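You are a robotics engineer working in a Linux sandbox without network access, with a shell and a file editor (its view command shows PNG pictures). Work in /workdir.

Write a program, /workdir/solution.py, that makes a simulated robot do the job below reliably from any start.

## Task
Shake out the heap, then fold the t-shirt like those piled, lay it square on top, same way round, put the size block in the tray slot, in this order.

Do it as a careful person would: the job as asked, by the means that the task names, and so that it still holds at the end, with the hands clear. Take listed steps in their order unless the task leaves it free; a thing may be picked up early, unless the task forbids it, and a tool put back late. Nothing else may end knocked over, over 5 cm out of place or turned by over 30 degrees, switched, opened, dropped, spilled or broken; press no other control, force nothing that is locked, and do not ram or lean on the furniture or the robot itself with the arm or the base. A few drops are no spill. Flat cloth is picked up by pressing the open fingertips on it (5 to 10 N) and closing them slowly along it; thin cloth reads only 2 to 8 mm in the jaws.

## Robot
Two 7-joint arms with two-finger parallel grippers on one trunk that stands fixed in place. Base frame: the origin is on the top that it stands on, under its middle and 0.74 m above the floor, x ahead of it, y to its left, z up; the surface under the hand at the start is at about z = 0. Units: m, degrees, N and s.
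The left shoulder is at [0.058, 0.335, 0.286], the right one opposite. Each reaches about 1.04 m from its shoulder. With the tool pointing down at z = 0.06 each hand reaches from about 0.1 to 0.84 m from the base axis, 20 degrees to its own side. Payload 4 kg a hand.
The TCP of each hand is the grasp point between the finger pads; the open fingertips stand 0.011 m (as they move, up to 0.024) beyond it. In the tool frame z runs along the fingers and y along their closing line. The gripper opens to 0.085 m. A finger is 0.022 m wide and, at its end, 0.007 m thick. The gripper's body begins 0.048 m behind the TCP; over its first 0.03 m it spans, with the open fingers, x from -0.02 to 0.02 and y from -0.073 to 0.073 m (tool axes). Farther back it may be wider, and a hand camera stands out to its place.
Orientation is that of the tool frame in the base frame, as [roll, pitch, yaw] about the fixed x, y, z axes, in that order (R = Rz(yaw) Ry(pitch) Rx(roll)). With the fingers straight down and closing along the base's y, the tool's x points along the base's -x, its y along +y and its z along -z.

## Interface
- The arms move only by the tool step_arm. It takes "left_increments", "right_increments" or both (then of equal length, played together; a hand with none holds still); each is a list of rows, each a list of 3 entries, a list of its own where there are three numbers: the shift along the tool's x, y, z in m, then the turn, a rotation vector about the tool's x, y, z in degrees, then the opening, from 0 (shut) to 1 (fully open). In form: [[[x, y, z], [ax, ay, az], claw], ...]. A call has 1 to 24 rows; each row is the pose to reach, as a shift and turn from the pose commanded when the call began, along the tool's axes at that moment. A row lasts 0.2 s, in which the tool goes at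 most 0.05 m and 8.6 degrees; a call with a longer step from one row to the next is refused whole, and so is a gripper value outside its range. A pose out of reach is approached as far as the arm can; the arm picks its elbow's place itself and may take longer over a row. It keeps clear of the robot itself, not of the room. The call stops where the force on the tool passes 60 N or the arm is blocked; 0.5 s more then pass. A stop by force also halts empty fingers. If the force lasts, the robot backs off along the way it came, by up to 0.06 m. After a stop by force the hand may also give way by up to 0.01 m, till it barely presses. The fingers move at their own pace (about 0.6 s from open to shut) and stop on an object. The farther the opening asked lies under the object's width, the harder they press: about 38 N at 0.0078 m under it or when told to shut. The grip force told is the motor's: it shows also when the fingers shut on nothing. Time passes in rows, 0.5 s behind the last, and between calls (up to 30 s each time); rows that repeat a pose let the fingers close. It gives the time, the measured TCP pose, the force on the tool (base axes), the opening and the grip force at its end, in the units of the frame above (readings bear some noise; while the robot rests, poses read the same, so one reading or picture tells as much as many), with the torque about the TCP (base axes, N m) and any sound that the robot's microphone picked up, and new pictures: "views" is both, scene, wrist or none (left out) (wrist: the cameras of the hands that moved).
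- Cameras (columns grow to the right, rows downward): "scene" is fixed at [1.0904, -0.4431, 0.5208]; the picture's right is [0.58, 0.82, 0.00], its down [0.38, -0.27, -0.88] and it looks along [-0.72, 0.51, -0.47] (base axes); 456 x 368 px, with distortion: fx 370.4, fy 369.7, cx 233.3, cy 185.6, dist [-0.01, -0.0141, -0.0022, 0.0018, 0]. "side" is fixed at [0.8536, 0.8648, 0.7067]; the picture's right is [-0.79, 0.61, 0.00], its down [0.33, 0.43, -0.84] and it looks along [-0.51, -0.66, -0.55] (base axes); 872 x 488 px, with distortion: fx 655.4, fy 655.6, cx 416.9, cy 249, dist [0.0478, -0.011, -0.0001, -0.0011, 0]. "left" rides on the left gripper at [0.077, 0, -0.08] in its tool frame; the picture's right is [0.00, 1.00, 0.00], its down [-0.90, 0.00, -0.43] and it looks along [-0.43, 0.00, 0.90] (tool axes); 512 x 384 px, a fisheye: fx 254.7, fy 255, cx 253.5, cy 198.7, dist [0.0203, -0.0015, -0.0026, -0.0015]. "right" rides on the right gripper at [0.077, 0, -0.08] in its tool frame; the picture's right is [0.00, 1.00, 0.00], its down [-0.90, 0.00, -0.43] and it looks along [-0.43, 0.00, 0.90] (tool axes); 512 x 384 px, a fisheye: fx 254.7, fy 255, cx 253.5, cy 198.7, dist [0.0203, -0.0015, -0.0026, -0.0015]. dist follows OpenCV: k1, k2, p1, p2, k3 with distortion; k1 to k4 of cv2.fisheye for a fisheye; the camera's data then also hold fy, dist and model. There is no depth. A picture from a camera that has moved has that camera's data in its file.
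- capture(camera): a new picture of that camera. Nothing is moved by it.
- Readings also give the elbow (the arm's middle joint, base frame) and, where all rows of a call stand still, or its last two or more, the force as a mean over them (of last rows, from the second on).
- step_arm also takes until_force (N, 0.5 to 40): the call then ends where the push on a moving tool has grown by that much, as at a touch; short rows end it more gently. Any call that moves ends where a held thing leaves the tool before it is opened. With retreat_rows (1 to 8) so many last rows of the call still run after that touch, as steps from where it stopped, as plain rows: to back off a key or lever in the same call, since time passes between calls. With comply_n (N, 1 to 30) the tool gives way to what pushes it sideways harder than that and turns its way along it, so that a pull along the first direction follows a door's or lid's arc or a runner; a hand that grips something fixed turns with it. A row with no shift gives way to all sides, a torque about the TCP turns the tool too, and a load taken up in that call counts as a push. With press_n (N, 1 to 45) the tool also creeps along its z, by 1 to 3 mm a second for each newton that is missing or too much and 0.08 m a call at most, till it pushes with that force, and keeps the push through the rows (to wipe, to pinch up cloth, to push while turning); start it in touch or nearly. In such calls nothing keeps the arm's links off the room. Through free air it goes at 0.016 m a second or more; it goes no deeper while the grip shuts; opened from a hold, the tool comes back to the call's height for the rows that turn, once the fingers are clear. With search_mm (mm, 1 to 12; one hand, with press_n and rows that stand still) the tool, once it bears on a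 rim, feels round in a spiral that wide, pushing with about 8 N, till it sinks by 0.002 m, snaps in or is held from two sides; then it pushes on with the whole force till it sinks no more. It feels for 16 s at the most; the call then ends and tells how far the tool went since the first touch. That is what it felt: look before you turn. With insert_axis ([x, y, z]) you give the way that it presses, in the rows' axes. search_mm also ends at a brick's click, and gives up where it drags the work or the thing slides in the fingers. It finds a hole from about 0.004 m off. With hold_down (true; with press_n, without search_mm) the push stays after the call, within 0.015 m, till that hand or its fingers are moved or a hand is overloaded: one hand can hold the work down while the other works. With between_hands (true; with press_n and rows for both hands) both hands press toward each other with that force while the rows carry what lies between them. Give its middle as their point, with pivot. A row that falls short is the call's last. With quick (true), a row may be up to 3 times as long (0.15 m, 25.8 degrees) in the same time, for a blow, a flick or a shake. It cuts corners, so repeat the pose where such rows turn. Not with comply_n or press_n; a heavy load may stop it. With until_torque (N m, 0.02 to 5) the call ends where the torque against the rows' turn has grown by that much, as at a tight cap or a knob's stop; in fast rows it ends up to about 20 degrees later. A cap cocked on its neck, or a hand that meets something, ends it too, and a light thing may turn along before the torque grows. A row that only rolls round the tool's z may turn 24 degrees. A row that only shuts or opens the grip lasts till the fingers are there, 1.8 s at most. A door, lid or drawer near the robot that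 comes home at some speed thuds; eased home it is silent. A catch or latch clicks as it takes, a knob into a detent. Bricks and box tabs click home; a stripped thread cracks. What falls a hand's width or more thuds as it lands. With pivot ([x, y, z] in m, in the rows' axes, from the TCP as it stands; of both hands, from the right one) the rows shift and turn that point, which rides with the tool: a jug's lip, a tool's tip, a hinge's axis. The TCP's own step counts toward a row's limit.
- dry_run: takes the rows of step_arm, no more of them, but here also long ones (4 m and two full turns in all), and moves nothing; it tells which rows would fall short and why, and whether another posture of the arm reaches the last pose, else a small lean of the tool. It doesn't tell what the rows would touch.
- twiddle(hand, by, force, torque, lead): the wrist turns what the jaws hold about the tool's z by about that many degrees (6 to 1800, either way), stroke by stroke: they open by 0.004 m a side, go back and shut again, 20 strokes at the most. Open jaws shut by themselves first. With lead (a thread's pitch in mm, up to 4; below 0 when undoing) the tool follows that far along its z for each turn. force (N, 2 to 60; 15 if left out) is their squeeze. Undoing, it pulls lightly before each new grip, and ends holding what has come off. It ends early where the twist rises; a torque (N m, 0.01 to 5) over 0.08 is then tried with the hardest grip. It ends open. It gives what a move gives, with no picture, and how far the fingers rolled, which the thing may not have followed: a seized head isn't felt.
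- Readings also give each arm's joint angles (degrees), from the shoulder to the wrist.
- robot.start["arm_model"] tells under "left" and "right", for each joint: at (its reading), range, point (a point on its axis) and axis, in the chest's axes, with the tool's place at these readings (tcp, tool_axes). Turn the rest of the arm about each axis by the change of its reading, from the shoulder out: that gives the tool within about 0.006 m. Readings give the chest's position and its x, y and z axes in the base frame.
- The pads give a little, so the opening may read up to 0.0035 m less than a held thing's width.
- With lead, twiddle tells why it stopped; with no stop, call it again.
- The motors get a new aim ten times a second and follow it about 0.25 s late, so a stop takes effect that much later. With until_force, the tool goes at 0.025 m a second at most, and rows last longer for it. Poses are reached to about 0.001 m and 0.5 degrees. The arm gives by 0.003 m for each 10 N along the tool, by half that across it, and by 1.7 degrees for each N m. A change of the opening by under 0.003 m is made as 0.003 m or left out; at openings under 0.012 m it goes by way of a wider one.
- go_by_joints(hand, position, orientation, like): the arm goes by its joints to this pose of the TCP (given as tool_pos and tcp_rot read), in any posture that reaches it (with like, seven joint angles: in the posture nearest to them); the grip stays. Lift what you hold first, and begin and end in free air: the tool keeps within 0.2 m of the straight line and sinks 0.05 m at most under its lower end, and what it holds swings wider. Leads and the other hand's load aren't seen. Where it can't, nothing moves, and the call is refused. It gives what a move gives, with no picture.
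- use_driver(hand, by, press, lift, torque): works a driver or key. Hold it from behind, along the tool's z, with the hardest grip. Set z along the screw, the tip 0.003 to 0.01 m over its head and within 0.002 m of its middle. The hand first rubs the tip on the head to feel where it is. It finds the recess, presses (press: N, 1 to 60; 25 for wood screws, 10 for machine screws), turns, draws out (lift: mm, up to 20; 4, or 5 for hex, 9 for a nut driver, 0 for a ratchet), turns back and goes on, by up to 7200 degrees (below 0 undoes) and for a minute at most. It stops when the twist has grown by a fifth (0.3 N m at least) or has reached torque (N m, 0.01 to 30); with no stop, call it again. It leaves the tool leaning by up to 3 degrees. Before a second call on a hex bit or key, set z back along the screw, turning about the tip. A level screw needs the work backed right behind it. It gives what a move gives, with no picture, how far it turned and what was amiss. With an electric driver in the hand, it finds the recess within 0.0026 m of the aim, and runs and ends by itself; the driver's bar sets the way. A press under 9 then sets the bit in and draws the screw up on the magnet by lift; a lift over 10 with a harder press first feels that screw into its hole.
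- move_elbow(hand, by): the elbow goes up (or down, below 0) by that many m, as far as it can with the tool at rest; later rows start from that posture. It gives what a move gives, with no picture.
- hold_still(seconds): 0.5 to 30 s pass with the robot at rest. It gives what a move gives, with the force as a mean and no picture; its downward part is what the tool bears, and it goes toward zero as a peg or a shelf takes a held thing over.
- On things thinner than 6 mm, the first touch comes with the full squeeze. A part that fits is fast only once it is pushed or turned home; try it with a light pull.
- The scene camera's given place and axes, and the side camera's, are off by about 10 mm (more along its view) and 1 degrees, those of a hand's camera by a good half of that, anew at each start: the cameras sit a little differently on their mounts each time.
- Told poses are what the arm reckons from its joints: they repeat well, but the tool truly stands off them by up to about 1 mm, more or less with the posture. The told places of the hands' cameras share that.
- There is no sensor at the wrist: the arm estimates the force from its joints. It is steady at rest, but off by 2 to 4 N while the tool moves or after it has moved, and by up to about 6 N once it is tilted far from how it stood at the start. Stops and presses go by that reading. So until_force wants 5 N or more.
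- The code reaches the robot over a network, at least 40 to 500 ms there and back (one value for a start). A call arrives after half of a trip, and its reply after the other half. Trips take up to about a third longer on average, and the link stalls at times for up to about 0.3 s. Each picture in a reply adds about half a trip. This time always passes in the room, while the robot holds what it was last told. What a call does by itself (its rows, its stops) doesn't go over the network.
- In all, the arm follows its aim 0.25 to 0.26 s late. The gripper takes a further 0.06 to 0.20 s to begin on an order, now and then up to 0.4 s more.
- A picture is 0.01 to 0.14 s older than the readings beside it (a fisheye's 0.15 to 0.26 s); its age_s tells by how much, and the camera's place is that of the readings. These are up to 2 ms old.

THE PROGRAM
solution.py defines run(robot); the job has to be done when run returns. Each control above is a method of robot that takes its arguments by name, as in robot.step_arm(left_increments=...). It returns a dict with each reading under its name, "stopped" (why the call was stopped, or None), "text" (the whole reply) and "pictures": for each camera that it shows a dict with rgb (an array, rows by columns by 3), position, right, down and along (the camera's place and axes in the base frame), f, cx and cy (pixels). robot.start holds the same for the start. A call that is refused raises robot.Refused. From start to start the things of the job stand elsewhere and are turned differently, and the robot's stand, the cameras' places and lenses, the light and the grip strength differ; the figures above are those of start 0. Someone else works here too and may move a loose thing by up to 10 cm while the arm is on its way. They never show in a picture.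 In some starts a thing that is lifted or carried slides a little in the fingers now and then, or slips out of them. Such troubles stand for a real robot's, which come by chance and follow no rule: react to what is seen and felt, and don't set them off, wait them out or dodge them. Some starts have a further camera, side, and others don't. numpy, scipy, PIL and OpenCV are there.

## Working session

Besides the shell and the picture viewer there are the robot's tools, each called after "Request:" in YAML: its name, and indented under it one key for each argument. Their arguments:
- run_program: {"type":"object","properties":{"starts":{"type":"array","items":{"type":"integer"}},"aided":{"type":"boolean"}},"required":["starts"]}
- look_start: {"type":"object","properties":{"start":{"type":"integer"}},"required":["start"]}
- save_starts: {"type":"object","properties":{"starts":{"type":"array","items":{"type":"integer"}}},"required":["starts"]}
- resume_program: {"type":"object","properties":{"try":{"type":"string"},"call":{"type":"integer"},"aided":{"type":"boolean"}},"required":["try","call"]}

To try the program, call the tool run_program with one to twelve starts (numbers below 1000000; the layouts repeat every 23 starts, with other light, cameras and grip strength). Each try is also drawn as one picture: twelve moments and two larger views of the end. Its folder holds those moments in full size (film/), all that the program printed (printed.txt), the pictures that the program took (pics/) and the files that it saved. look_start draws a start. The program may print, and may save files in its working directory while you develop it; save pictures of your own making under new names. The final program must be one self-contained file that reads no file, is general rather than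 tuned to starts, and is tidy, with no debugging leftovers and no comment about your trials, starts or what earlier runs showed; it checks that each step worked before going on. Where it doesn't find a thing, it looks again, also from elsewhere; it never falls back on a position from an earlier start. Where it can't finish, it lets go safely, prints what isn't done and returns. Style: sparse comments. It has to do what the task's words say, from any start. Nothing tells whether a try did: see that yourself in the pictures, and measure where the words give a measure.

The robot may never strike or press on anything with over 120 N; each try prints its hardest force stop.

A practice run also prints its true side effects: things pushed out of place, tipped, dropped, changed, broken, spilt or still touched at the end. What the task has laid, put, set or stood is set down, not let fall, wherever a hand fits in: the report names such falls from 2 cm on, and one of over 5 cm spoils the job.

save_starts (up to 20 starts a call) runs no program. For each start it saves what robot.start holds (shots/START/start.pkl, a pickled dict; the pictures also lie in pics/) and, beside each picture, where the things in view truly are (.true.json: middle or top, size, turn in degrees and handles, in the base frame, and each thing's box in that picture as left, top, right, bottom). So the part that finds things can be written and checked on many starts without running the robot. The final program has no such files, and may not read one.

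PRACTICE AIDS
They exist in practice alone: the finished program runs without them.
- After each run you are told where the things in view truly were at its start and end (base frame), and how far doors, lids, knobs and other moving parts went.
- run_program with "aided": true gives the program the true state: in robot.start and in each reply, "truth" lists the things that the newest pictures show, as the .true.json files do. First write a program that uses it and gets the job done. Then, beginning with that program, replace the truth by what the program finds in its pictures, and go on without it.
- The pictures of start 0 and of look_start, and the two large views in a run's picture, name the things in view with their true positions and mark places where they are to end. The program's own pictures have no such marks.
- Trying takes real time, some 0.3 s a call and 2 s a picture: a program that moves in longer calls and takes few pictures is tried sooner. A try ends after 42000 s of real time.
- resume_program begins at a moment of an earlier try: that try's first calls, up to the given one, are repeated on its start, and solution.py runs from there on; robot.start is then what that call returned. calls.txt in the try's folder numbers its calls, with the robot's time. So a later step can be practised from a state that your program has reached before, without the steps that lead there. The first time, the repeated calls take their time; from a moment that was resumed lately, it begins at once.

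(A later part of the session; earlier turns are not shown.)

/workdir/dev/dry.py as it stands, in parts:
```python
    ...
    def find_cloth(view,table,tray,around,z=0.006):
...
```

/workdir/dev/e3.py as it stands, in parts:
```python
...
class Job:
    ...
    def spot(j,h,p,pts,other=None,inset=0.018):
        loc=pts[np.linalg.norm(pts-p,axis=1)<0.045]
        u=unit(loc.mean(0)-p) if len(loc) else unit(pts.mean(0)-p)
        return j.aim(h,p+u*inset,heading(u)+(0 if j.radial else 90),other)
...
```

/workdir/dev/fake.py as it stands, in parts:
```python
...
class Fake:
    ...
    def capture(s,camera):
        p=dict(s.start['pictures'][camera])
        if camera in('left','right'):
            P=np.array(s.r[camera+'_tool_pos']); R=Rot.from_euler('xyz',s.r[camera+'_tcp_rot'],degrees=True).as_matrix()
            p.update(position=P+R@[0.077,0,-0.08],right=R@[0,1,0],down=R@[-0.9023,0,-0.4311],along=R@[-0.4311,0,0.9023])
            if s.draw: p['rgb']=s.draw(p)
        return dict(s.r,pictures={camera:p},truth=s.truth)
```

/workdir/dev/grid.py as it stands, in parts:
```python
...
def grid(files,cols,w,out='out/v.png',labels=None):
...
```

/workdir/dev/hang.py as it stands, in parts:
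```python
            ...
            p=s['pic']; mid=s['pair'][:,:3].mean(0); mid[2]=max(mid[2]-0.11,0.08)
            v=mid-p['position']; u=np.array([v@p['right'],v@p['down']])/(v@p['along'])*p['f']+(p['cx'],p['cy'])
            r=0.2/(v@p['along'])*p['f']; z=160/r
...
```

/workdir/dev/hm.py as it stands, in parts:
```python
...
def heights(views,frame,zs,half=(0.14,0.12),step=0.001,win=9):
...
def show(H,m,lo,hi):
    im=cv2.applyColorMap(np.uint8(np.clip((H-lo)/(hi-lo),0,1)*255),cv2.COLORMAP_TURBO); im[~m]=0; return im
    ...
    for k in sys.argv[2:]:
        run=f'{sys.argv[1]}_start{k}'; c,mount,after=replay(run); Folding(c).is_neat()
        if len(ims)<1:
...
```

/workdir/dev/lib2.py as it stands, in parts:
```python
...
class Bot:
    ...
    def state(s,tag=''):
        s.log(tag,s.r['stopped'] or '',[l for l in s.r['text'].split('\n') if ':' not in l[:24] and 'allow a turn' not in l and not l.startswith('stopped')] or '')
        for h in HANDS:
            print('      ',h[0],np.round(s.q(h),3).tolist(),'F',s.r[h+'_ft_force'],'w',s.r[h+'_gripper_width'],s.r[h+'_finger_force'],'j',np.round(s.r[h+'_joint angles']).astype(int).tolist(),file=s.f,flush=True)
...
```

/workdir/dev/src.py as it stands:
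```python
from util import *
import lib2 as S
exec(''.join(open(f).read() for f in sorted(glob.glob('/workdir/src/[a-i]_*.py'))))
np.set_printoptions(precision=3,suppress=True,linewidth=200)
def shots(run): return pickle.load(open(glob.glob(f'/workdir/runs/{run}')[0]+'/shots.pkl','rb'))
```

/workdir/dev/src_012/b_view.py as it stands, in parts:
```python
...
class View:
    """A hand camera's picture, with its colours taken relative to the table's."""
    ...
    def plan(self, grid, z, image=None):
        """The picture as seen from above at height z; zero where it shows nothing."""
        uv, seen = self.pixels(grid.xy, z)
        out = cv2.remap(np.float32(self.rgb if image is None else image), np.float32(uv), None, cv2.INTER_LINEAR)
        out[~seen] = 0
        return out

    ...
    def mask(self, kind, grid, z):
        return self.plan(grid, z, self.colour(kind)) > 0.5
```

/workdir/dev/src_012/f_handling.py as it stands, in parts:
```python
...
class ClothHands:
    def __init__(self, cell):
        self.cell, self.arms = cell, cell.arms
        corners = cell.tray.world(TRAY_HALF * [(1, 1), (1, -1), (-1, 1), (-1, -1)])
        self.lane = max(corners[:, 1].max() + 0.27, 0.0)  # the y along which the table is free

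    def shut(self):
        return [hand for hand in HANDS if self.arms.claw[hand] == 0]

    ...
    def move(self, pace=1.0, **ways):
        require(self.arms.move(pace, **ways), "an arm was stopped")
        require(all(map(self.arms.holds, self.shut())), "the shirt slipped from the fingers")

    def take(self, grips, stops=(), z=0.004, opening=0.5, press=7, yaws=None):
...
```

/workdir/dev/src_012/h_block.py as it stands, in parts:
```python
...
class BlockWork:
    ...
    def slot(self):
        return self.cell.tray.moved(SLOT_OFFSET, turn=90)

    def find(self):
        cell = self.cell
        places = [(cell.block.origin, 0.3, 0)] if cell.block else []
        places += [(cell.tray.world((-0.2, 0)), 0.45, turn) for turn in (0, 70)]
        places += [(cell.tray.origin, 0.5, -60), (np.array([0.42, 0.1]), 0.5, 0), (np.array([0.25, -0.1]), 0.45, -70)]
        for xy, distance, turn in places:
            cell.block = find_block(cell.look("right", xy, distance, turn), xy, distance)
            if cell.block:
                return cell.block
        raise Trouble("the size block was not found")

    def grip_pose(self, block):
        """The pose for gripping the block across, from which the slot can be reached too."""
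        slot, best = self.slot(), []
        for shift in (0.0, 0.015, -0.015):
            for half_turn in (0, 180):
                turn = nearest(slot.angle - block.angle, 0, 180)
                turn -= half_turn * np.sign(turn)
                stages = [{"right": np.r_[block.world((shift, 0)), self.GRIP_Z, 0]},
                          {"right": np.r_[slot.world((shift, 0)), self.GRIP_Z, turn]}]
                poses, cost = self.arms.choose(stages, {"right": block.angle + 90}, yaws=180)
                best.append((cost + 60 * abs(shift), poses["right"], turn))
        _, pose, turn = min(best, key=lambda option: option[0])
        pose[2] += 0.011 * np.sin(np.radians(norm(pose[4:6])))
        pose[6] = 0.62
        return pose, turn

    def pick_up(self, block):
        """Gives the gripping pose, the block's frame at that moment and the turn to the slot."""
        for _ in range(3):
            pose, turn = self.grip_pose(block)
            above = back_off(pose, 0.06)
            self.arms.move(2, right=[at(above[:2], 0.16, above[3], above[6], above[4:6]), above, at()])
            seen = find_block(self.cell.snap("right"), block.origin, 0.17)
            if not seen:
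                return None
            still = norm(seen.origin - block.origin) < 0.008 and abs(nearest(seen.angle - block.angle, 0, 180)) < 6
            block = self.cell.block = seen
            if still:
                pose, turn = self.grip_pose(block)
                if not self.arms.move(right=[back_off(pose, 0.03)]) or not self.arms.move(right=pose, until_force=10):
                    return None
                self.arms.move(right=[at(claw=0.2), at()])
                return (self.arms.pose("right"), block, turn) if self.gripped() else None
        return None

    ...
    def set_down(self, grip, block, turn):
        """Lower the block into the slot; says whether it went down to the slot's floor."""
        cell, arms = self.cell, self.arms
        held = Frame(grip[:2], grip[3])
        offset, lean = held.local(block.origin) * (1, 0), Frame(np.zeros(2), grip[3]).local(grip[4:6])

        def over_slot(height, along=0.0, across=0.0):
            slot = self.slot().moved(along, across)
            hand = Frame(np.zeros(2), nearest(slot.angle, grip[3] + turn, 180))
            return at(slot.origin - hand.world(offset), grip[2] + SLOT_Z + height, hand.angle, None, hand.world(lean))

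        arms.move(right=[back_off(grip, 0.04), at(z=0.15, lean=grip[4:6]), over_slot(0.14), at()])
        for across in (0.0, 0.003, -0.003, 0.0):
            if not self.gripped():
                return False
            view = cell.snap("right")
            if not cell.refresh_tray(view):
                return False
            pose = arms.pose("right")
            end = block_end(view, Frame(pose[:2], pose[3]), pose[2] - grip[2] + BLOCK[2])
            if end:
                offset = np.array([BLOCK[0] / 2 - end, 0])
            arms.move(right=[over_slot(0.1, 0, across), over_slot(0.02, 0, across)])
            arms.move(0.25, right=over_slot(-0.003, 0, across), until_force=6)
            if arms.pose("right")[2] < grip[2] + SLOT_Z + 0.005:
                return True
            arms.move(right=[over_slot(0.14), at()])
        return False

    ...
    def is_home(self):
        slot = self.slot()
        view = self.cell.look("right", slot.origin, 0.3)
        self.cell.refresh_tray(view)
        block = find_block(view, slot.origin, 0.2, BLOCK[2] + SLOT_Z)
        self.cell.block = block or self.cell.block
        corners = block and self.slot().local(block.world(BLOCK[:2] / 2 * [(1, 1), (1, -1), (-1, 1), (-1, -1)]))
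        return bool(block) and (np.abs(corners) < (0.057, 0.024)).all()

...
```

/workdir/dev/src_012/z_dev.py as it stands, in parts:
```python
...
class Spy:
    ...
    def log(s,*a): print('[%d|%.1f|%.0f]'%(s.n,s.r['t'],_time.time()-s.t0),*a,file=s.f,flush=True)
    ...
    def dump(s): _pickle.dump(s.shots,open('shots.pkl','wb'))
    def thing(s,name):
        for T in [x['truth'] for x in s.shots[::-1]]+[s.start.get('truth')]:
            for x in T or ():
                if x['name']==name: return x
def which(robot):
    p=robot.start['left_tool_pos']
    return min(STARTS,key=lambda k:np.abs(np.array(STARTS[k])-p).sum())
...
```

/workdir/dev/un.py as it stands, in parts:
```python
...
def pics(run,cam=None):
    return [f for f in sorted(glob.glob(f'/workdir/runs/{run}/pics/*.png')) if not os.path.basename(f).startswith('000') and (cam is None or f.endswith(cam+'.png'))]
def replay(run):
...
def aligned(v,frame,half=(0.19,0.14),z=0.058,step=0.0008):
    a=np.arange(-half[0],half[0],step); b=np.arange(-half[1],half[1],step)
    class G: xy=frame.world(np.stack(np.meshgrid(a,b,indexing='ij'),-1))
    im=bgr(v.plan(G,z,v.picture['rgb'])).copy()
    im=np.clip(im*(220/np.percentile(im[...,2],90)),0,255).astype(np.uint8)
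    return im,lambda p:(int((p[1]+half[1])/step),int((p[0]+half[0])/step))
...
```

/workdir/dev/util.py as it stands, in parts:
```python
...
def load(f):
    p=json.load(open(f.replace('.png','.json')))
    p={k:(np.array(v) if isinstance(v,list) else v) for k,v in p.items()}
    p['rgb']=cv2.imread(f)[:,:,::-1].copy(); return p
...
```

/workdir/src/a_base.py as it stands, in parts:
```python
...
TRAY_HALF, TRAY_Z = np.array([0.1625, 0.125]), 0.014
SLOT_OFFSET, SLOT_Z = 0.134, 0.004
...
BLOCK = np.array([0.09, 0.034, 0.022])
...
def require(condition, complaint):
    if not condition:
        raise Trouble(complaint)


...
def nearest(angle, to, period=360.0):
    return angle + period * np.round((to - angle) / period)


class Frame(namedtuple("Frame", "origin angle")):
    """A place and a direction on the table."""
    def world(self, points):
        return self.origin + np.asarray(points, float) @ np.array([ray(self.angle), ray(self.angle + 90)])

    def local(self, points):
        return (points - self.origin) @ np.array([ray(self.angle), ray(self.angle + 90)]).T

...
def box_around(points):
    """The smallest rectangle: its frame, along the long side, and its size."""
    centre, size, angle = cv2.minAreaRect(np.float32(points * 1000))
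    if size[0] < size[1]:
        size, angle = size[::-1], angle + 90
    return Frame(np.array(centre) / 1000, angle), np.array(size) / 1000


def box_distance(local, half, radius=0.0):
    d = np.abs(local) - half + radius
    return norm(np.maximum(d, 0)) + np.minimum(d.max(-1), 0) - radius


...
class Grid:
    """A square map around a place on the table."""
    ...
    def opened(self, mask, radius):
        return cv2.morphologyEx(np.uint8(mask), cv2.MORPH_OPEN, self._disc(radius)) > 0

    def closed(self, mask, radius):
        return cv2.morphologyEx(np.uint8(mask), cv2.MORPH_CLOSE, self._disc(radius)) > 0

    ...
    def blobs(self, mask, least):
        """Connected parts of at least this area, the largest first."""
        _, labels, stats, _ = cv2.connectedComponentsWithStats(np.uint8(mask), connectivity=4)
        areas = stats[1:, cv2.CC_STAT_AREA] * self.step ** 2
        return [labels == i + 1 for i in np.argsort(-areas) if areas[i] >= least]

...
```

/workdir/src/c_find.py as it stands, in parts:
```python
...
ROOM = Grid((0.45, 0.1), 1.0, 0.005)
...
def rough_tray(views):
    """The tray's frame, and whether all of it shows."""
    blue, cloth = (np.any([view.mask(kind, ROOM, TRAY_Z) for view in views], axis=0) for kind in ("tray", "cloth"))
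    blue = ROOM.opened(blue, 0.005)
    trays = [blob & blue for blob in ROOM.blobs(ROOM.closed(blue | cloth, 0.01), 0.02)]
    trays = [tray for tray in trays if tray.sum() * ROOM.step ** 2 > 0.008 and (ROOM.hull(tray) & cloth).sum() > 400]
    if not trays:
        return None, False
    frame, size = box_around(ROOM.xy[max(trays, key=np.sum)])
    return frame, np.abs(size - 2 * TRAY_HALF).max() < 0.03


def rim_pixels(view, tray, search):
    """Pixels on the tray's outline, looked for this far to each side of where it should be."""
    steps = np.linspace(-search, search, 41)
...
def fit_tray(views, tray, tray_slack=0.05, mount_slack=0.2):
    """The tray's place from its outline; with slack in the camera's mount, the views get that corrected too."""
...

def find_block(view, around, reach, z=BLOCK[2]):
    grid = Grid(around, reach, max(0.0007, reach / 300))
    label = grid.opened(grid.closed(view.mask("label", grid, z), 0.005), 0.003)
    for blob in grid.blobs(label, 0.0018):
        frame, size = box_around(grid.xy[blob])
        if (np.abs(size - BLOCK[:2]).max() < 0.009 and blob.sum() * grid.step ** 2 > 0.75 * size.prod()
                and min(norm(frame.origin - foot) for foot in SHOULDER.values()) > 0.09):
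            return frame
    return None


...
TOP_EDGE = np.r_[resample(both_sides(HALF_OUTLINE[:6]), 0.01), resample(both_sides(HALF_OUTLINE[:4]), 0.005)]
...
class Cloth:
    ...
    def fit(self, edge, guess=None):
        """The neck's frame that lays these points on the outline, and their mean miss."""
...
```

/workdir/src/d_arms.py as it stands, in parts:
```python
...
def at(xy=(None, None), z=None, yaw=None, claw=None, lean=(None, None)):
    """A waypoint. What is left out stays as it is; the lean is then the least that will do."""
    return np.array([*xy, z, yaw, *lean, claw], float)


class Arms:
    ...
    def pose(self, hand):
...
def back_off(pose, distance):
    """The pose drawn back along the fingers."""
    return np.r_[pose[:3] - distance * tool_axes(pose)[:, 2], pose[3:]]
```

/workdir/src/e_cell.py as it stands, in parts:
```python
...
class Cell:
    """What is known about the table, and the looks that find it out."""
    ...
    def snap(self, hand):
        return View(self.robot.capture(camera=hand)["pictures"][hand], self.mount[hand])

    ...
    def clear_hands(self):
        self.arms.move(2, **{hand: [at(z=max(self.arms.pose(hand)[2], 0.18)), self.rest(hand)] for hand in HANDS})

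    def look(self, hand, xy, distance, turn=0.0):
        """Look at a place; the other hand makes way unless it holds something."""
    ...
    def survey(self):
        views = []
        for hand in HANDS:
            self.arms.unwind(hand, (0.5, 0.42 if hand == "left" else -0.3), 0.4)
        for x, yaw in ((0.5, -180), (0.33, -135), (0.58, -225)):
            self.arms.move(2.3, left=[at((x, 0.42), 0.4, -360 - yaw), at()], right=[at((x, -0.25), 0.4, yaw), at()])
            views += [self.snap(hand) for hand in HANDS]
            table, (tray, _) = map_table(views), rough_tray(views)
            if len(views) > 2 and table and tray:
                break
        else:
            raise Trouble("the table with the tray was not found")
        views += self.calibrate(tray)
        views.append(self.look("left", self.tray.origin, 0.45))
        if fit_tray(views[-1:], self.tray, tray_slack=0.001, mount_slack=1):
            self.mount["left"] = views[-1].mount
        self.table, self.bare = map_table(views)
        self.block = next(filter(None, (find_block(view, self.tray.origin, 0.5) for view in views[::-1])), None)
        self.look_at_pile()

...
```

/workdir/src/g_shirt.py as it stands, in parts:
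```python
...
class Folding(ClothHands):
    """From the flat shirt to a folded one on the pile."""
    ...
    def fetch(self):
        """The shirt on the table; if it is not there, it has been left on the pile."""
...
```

View /workdir/out/v.png

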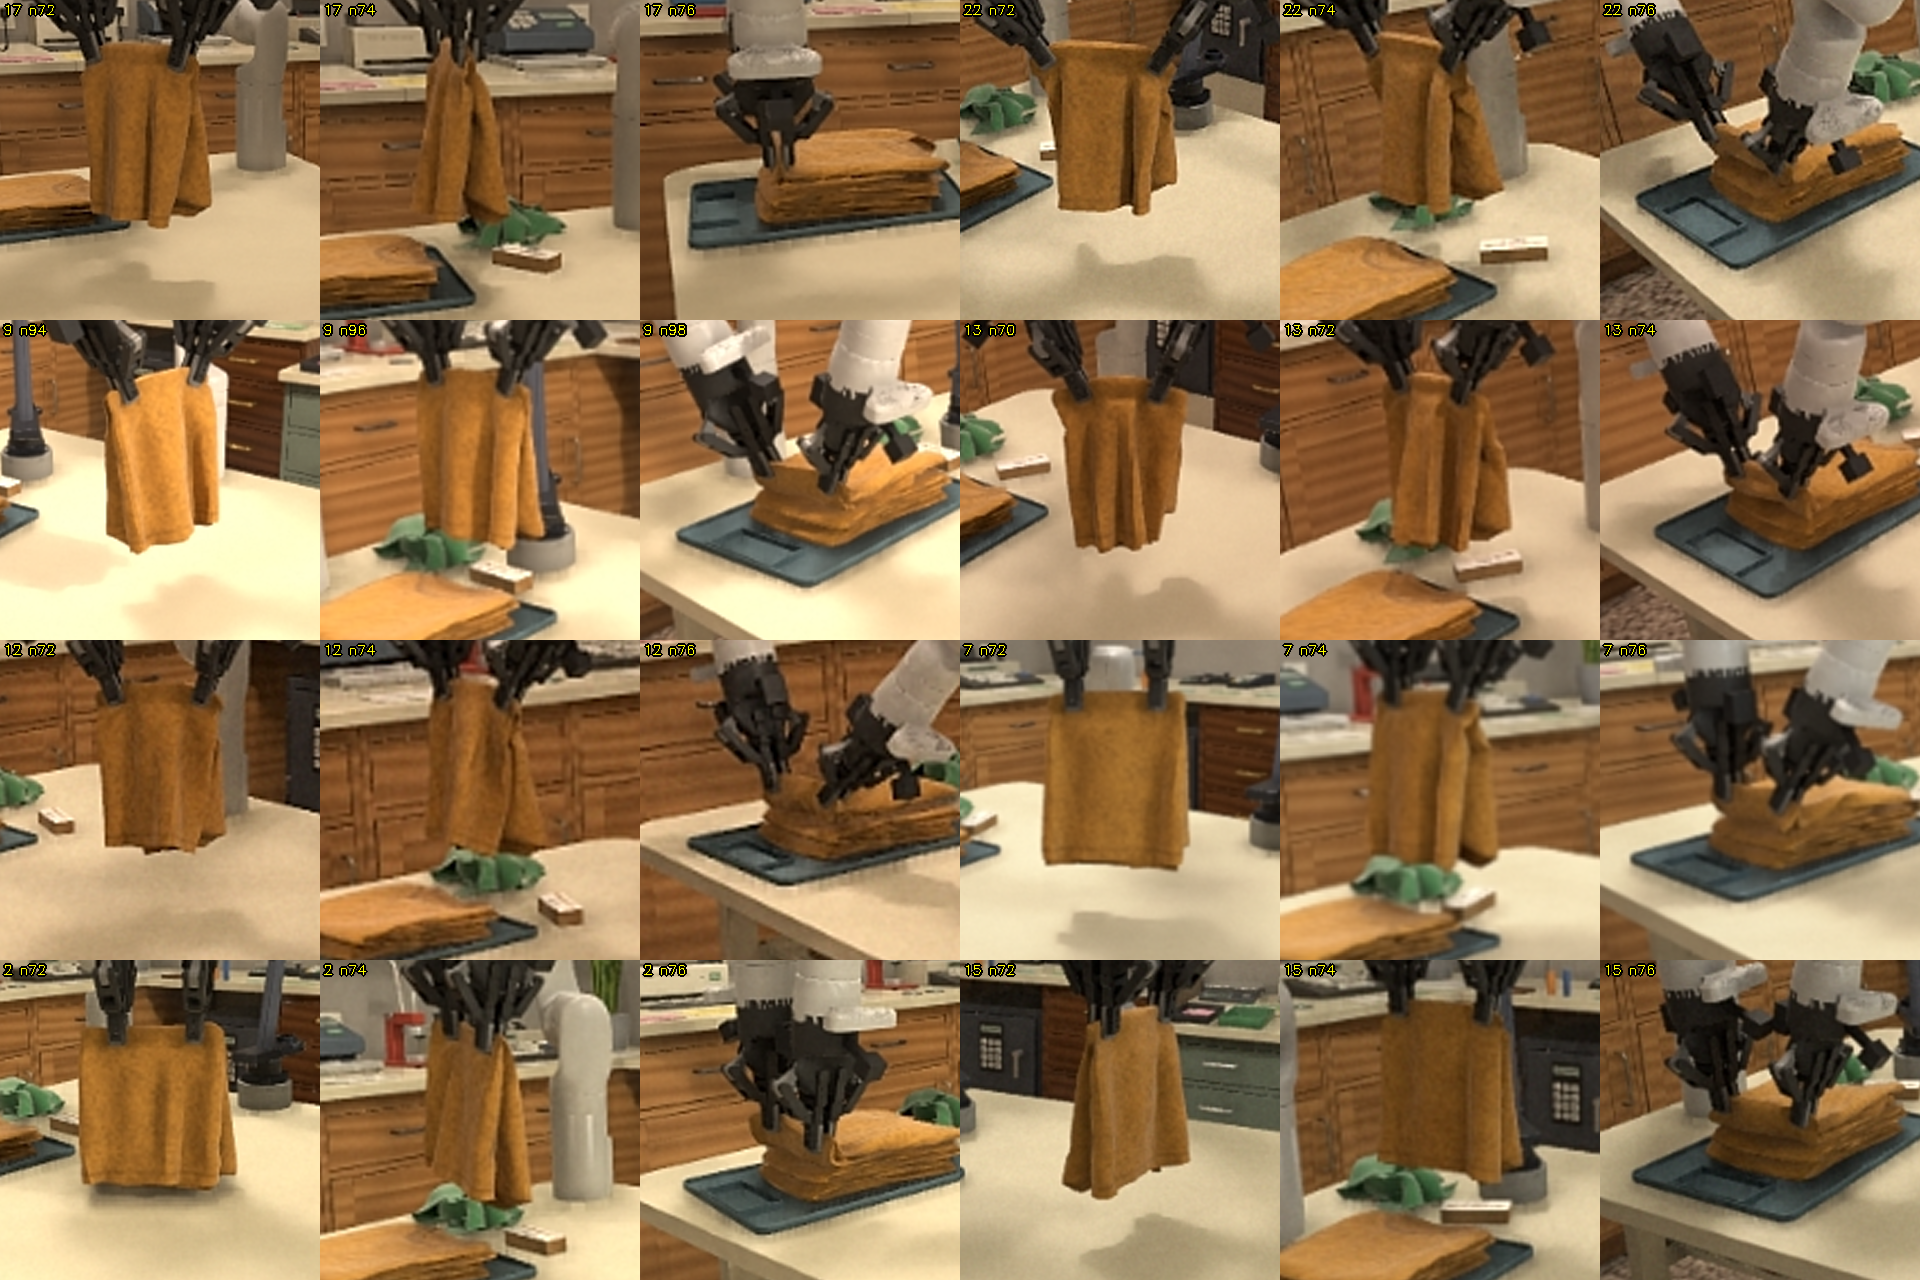

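```bash
cd /workdir && cat > dev/hm2.py <<'E'
from hm import *
ims=[];lab=[]
for k in sys.argv[2:]:
    run=f'{sys.argv[1]}_start{k}'; c,mount,after=replay(run)
    L=pics(run,'left'); R=pics(run,'right'); num=lambda f:int(os.path.basename(f)[:3])
    v=View(load(L[2])); fit_tray([v],c.tray,tray_slack=0.001,mount_slack=1)
    l=View(load(L[-1]),v.mount); r=View(load([f for f in R if num(f)<num(L[-1])][-1]),mount)
    cl=find_cloth(l,np.ones(ROOM.xy.shape[:2]),c.tray,l.picture['position'][:2],0.008); box,size=box_around(cl.points)
    box=Frame(box.origin,nearest(box.angle,200,180))
    H,q,m=heights([l,r],box,np.arange(0.0,0.035,0.001),half=(0.24,0.11),win=10)
    mm=ndimage.binary_erosion(m,iterations=12); print(k,np.percentile(H[mm],[5,25,50,75,95]),np.median(q[mm]))
    im,px=aligned(l,box,half=(0.24,0.11),z=0.01,step=0.001)
    ims.append(np.hstack([im,show(H,m,0,0.035)[:im.shape[0],:im.shape[1]]])); lab.append(k)
grid(ims,6,320,labels=lab)
E
python dev/hm2.py 013 49 50 56 57 60 64 52 54 62 66 67 47
```

```text
49 [0.002 0.015 0.02  0.025 0.033] 0.2559554
50 [0.011 0.014 0.017 0.023 0.027] 0.6829847
56 [0.011 0.015 0.019 0.022 0.027] 0.551466
57 [0.01  0.012 0.015 0.019 0.022] 0.7413489
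60 [0.013 0.016 0.018 0.02  0.023] 0.60058653
64 [0.012 0.015 0.018 0.02  0.024] 0.43077248
52 [0.009 0.015 0.018 0.022 0.033] 0.38723874
54 [0.01  0.012 0.015 0.018 0.022] 0.6078138
62 [0.    0.    0.    0.    0.021] 0.0
66 [0.013 0.015 0.017 0.02  0.024] 0.67144585
67 [0.007 0.011 0.014 0.02  0.026] 0.5809078
47 [0.012 0.015 0.02  0.026 0.031] 0.39746743
```

View /workdir/out/v.png

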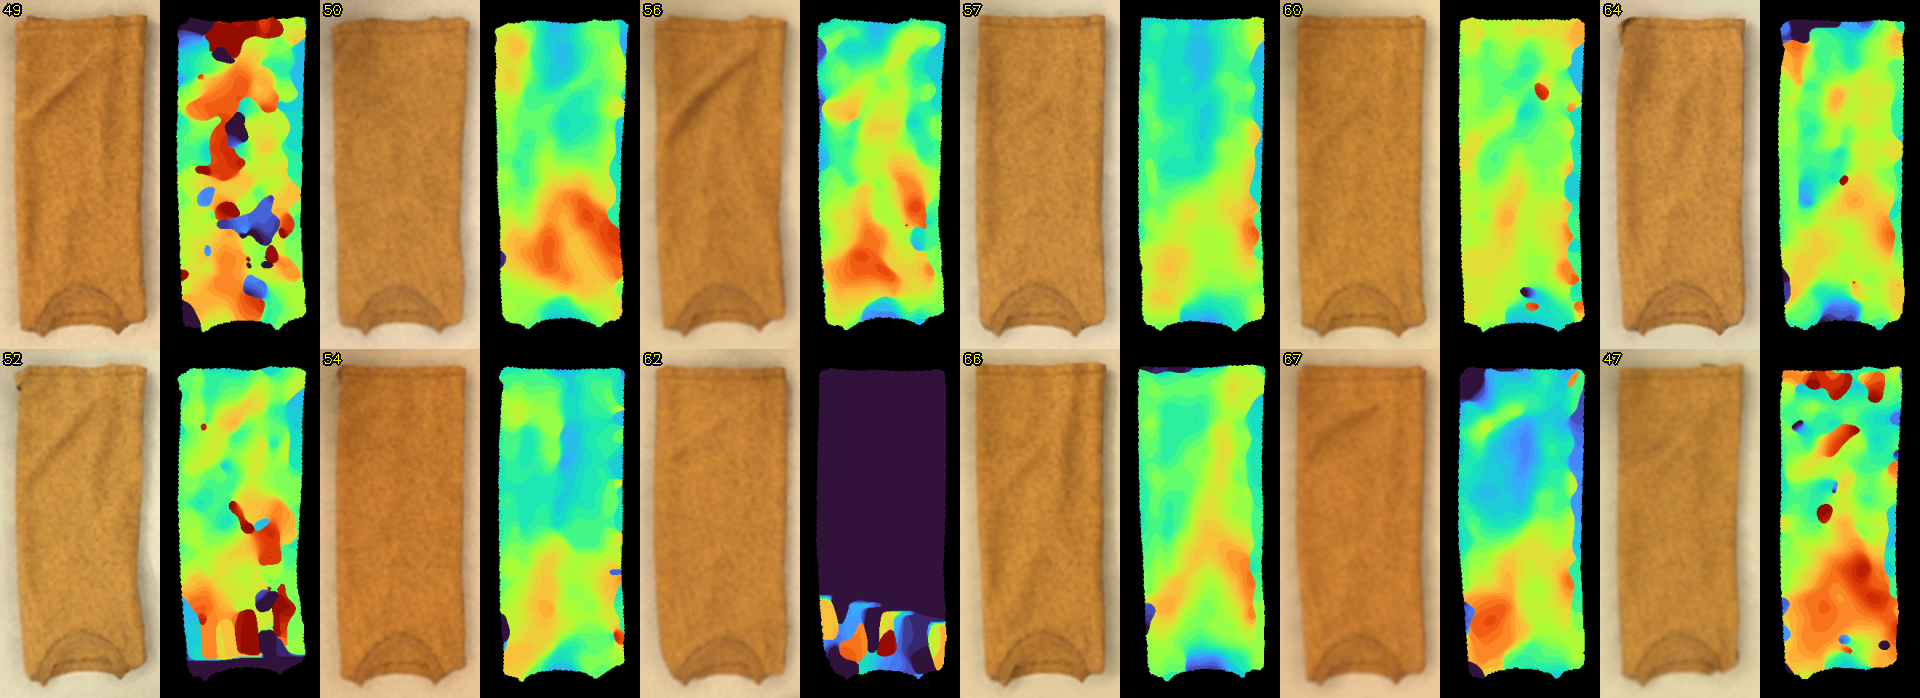

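```bash
cd /workdir && cat > dev/op2.py <<'E'
from un import *
run=sys.argv[1]; lo,hi=int(sys.argv[2]),int(sys.argv[3])
c,mount,after=replay(run)
ims=[];lab=[]
for f in pics(run):
    n=int(os.path.basename(f)[:3])
    if not lo<=n<=hi: continue
    v=View(load(f)); p=v.picture
    cl=find_cloth(v,np.ones(ROOM.xy.shape[:2]),c.tray,np.array([0.42,0.3]))
    im=bgr(v.plan(Grid(cl.centre if cl else p['position'][:2],0.33,0.002),0.006,p['rgb']))[::-1,::-1].copy()
    ims.append(im); lab.append(os.path.basename(f)[:-4]+(' %.4f'%cl.fit(TOP_EDGE)[1] if cl else ''))
grid(ims,6,320,labels=lab)
E
python dev/op2.py 013_start47 25 162
```

```text
(no output)
```

View /workdir/out/v.png

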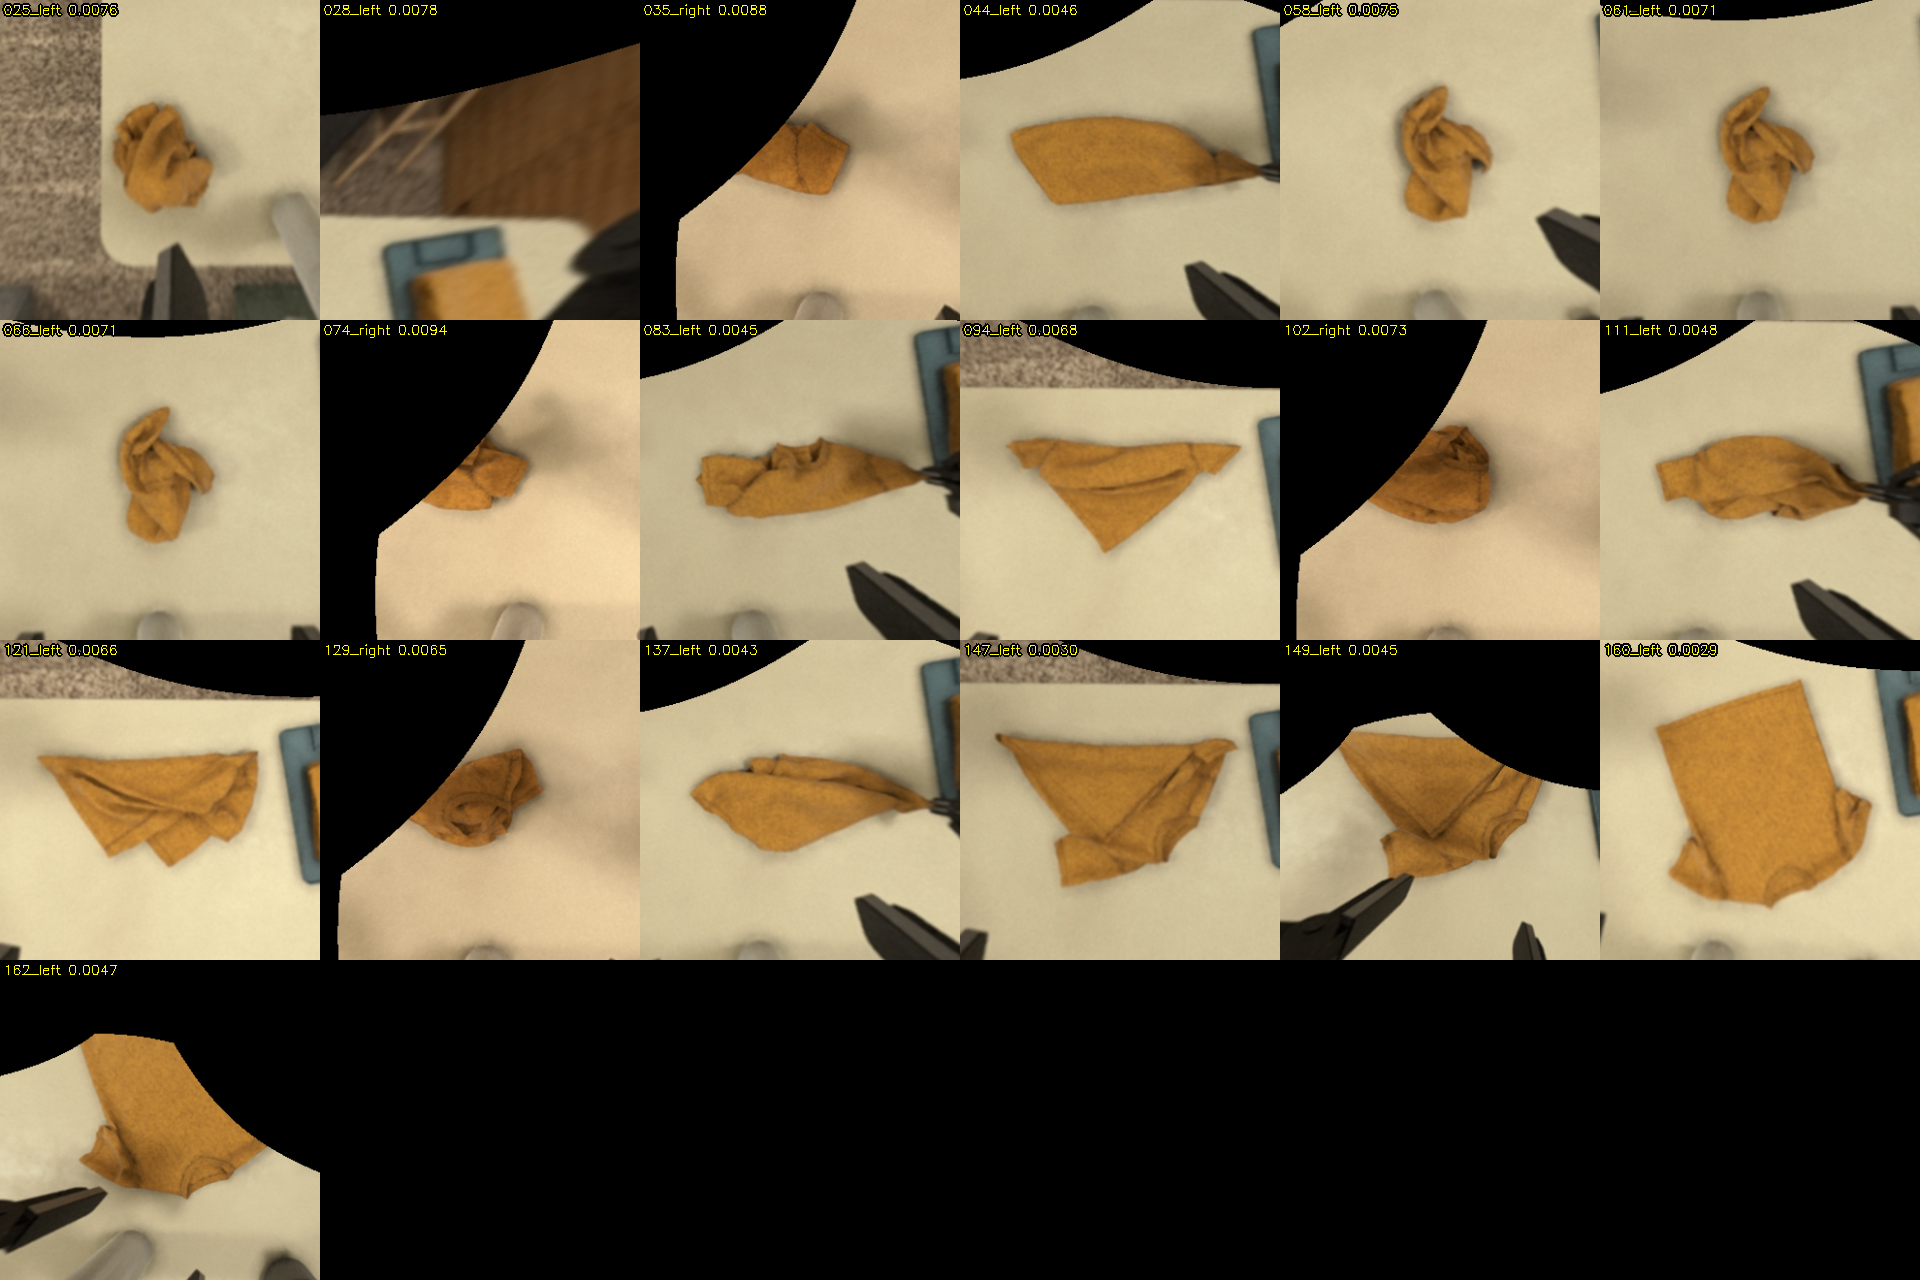

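```bash
cd /workdir && cat > dev/lab.py <<'E'
from un import *
for k in sys.argv[2:]:
    run=f'{sys.argv[1]}_start{k}'; c,mount,after=replay(run); out=[]
    for f,z,around in ((after[1],0.022,None),(after[2],0.022,None),(after[-1],0.026,c.tray.world((0.134,0)))):
        v=View(load(f),mount); p=v.picture
        if around is None: around=p['position'][:2]
        g=Grid(around,0.2,0.0007); label=g.opened(g.closed(v.mask('label',g,z),0.005),0.003)
        for b in g.blobs(label,0.0018):
            fr,size=box_around(g.xy[b])
            if np.abs(size-BLOCK[:2]).max()<0.012:
                cam=v.pose()[0][2]; out.append('cam %.2f size %.1f %.1f dz %.1f'%(cam,*(size*1000),1000*(cam-(cam-z)*0.09/size[0]-z)))
    print(k,' | '.join(out))
E
python dev/lab.py 013 49 50 56 57 60 64 52 54 62 66 67 47
```

```text
49 cam 0.31 size 91.8 35.2 dz 5.7 | cam 0.18 size 91.9 34.6 dz 3.4 | cam 0.31 size 90.9 34.5 dz 3.0
50 cam 0.30 size 91.2 34.0 dz 3.7 | cam 0.17 size 90.9 34.4 dz 1.4 | cam 0.30 size 90.3 34.3 dz 0.9
56 cam 0.32 size 91.6 36.4 dz 5.2 | cam 0.19 size 92.0 35.1 dz 3.6 | cam 0.32 size 92.3 35.8 dz 7.3
57 cam 0.31 size 90.8 34.9 dz 2.6 | cam 0.19 size 90.2 33.7 dz 0.4 | cam 0.31 size 90.3 35.0 dz 0.9
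60 cam 0.30 size 92.1 34.5 dz 6.4 | cam 0.18 size 91.4 34.0 dz 2.4 | cam 0.30 size 90.5 34.6 dz 1.6
64 cam 0.30 size 90.5 34.6 dz 1.6 | cam 0.18 size 91.1 34.5 dz 1.9 | cam 0.30 size 91.0 34.4 dz 3.2
52 cam 0.30 size 92.2 37.0 dz 6.8 | cam 0.17 size 91.2 34.6 dz 2.0 | cam 0.30 size 90.6 34.4 dz 1.7
54 cam 0.31 size 90.8 34.9 dz 2.7 | cam 0.18 size 91.1 34.3 dz 2.0 | cam 0.31 size 90.3 34.8 dz 0.9
62 cam 0.30 size 92.5 35.3 dz 7.6 | cam 0.18 size 91.5 34.5 dz 2.5 | cam 0.30 size 91.5 35.2 dz 4.4
66 cam 0.30 size 92.0 34.9 dz 6.1 | cam 0.18 size 92.6 34.6 dz 4.2 | cam 0.30 size 91.7 35.0 dz 5.1
67 cam 0.30 size 90.8 34.5 dz 2.6 | cam 0.18 size 89.9 33.8 dz -0.1 | cam 0.30 size 90.8 34.6 dz 2.4
47 cam 0.30 size 90.6 35.1 dz 1.7 | cam 0.17 size 91.4 34.4 dz 2.4 | cam 0.30 size 91.5 35.0 dz 4.5
```

```bash
cd /workdir && cp -r src dev/src_013 && python - <<'E'
def sub(path, old, new):
    s=open(path).read(); assert s.count(old)==1,(path,old); open(path,'w').write(s.replace(old,new))
c='src/c_find.py'
sub(c,'''def find_block(view, around, reach, z=BLOCK[2]):
    grid = Grid(around, reach, max(0.0007, reach / 300))
''','''def find_block(view, around, reach, floor=0.0):
    """The block's frame if it lies at about this height, and the height that its label's size gives."""
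    grid, z = Grid(around, reach, max(0.0007, reach / 300)), floor + BLOCK[2]
''')
sub(c,'''            return frame
    return None


def block_end''','''            return frame, floor + (view.pose()[0][2] - z) * (1 - (BLOCK[0] + 0.001) / size[0])
    return None, None


def block_end''')
sub('src/e_cell.py','find_block(view, self.tray.origin, 0.5) for','find_block(view, self.tray.origin, 0.5)[0] for')
h='src/h_block.py'
sub(h,'''        self.cell, self.arms = cell, cell.arms
''','''        self.cell, self.arms = cell, cell.arms
        self.floor = 0.0
''')
sub(h,'''    def find(self):
''','''    def spot(self, view, around, reach):
        """The block on the table, or on the tray or the pile if it has fallen there."""
        cell = self.cell
        for guess in np.arange(0, 0.11, 0.025):
            block, floor = find_block(view, around, reach, guess)
            if block:
                on_tray = box_distance(cell.tray.local(block.origin), TRAY_HALF) < 0
                self.floor = max(floor, SLOT_Z) if on_tray else 0.0
                block = find_block(view, around, reach, self.floor)[0]
            if block:
                cell.block = block
                return block
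        return None

    def find(self):
''')
sub(h,'''            cell.block = find_block(cell.look("right", xy, distance, turn), xy, distance)
            if cell.block:
                return cell.block
''','''            if self.spot(cell.look("right", xy, distance, turn), xy, distance):
                return cell.block
''')
sub(h,'np.r_[block.world((shift, 0)), self.GRIP_Z, 0]','np.r_[block.world((shift, 0)), self.floor + self.GRIP_Z, 0]')
sub(h,'at(above[:2], 0.16, above[3]','at(above[:2], self.floor + 0.16, above[3]')
sub(h,'seen = find_block(self.cell.snap("right"), block.origin, 0.17)','seen = self.spot(self.cell.snap("right"), block.origin, 0.17)')
sub(h,'            block = self.cell.block = seen\n','            block = seen\n')
sub(h,'''        held = Frame(grip[:2], grip[3])
''','''        held, under = Frame(grip[:2], grip[3]), grip[2] - self.floor
''')
sub(h,'grip[2] + SLOT_Z + height','under + SLOT_Z + height')
sub(h,'pose[2] - grip[2] + BLOCK[2]','pose[2] - under + BLOCK[2]')
sub(h,'grip[2] + SLOT_Z + 0.005','under + SLOT_Z + 0.005')
sub(h,'block = find_block(view, slot.origin, 0.2, BLOCK[2] + SLOT_Z)','block = find_block(view, slot.origin, 0.2, SLOT_Z)[0]')
sub('src/f_handling.py','''        require(self.arms.move(pace, **ways), "an arm was stopped")
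        require(all(map(self.arms.holds, self.shut())), "the shirt slipped from the fingers")
''','''        arrived = self.arms.move(pace, **ways)
        require(all(map(self.arms.holds, self.shut())), "the shirt slipped from the fingers")
        require(arrived, f"an arm was stopped ({self.arms.state['stopped']})")
''')
open('src/x5.py','w').write('''
DROPS=True
class Dropper(BlockWork):
    how=None
    def set_down(s,grip,block,turn):
        if s.how is None: return BlockWork.set_down(s,grip,block,turn)
        how,s.how=s.how,None; c=s.cell
        xy={0:c.pile.origin,1:c.pile.world((0.06,0.03)),2:c.tray.world((0.125,0.0)),3:c.pile.world((0.13,0)),4:c.pile.world((-0.07,-0.02)),5:grip[:2]}[how]
        s.arms.move(right=[back_off(grip,0.04),at(z=0.12 if how<2 or how==4 else 0.15,lean=grip[4:6]),at(xy,0.12 if how<2 or how==4 else 0.15,grip[3]+turn*(1 if how==2 else 0.5))])
        s.arms.move(right=[at(claw=0.52),at(),at()]); c.robot.capture(camera='right'); c.robot.log('DROPPED',how,c.robot.thing('size block'))
        return False
def run(robot):
    spy=Spy(robot); cell=Cell(spy); spy.arms=cell.arms; spy.limit=1500
    try:
        cell.survey(); spy.log('tray',cell.tray,'pile',cell.pile,cell.pile_size,'block',cell.block,'mount',cell.mount['right']*1000,cell.mount['left']*1000)
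        _pickle.dump((cell.table,cell.bare,tuple(cell.tray),tuple(cell.pile),cell.mount),open('maps.pkl','wb'))
        t=spy.thing('orange club t-shirt'); cloth=Folding(cell).fetch(); t=spy.thing('orange club t-shirt')
        print('heap miss',cloth.centre-t['centre'][:2])
        B=Dropper(cell)
        if DROPS: B.how=which(robot)%6
        B.run(); cell.clear_hands(); print('done',B.floor)
    except Exception:
        spy.log(_tb.format_exc()); print('EXC',_sys.exc_info()[1])
    spy.dump()
''')
E
./mk.sh x5 && python -c "import solution"
```

```text
(no output)
```

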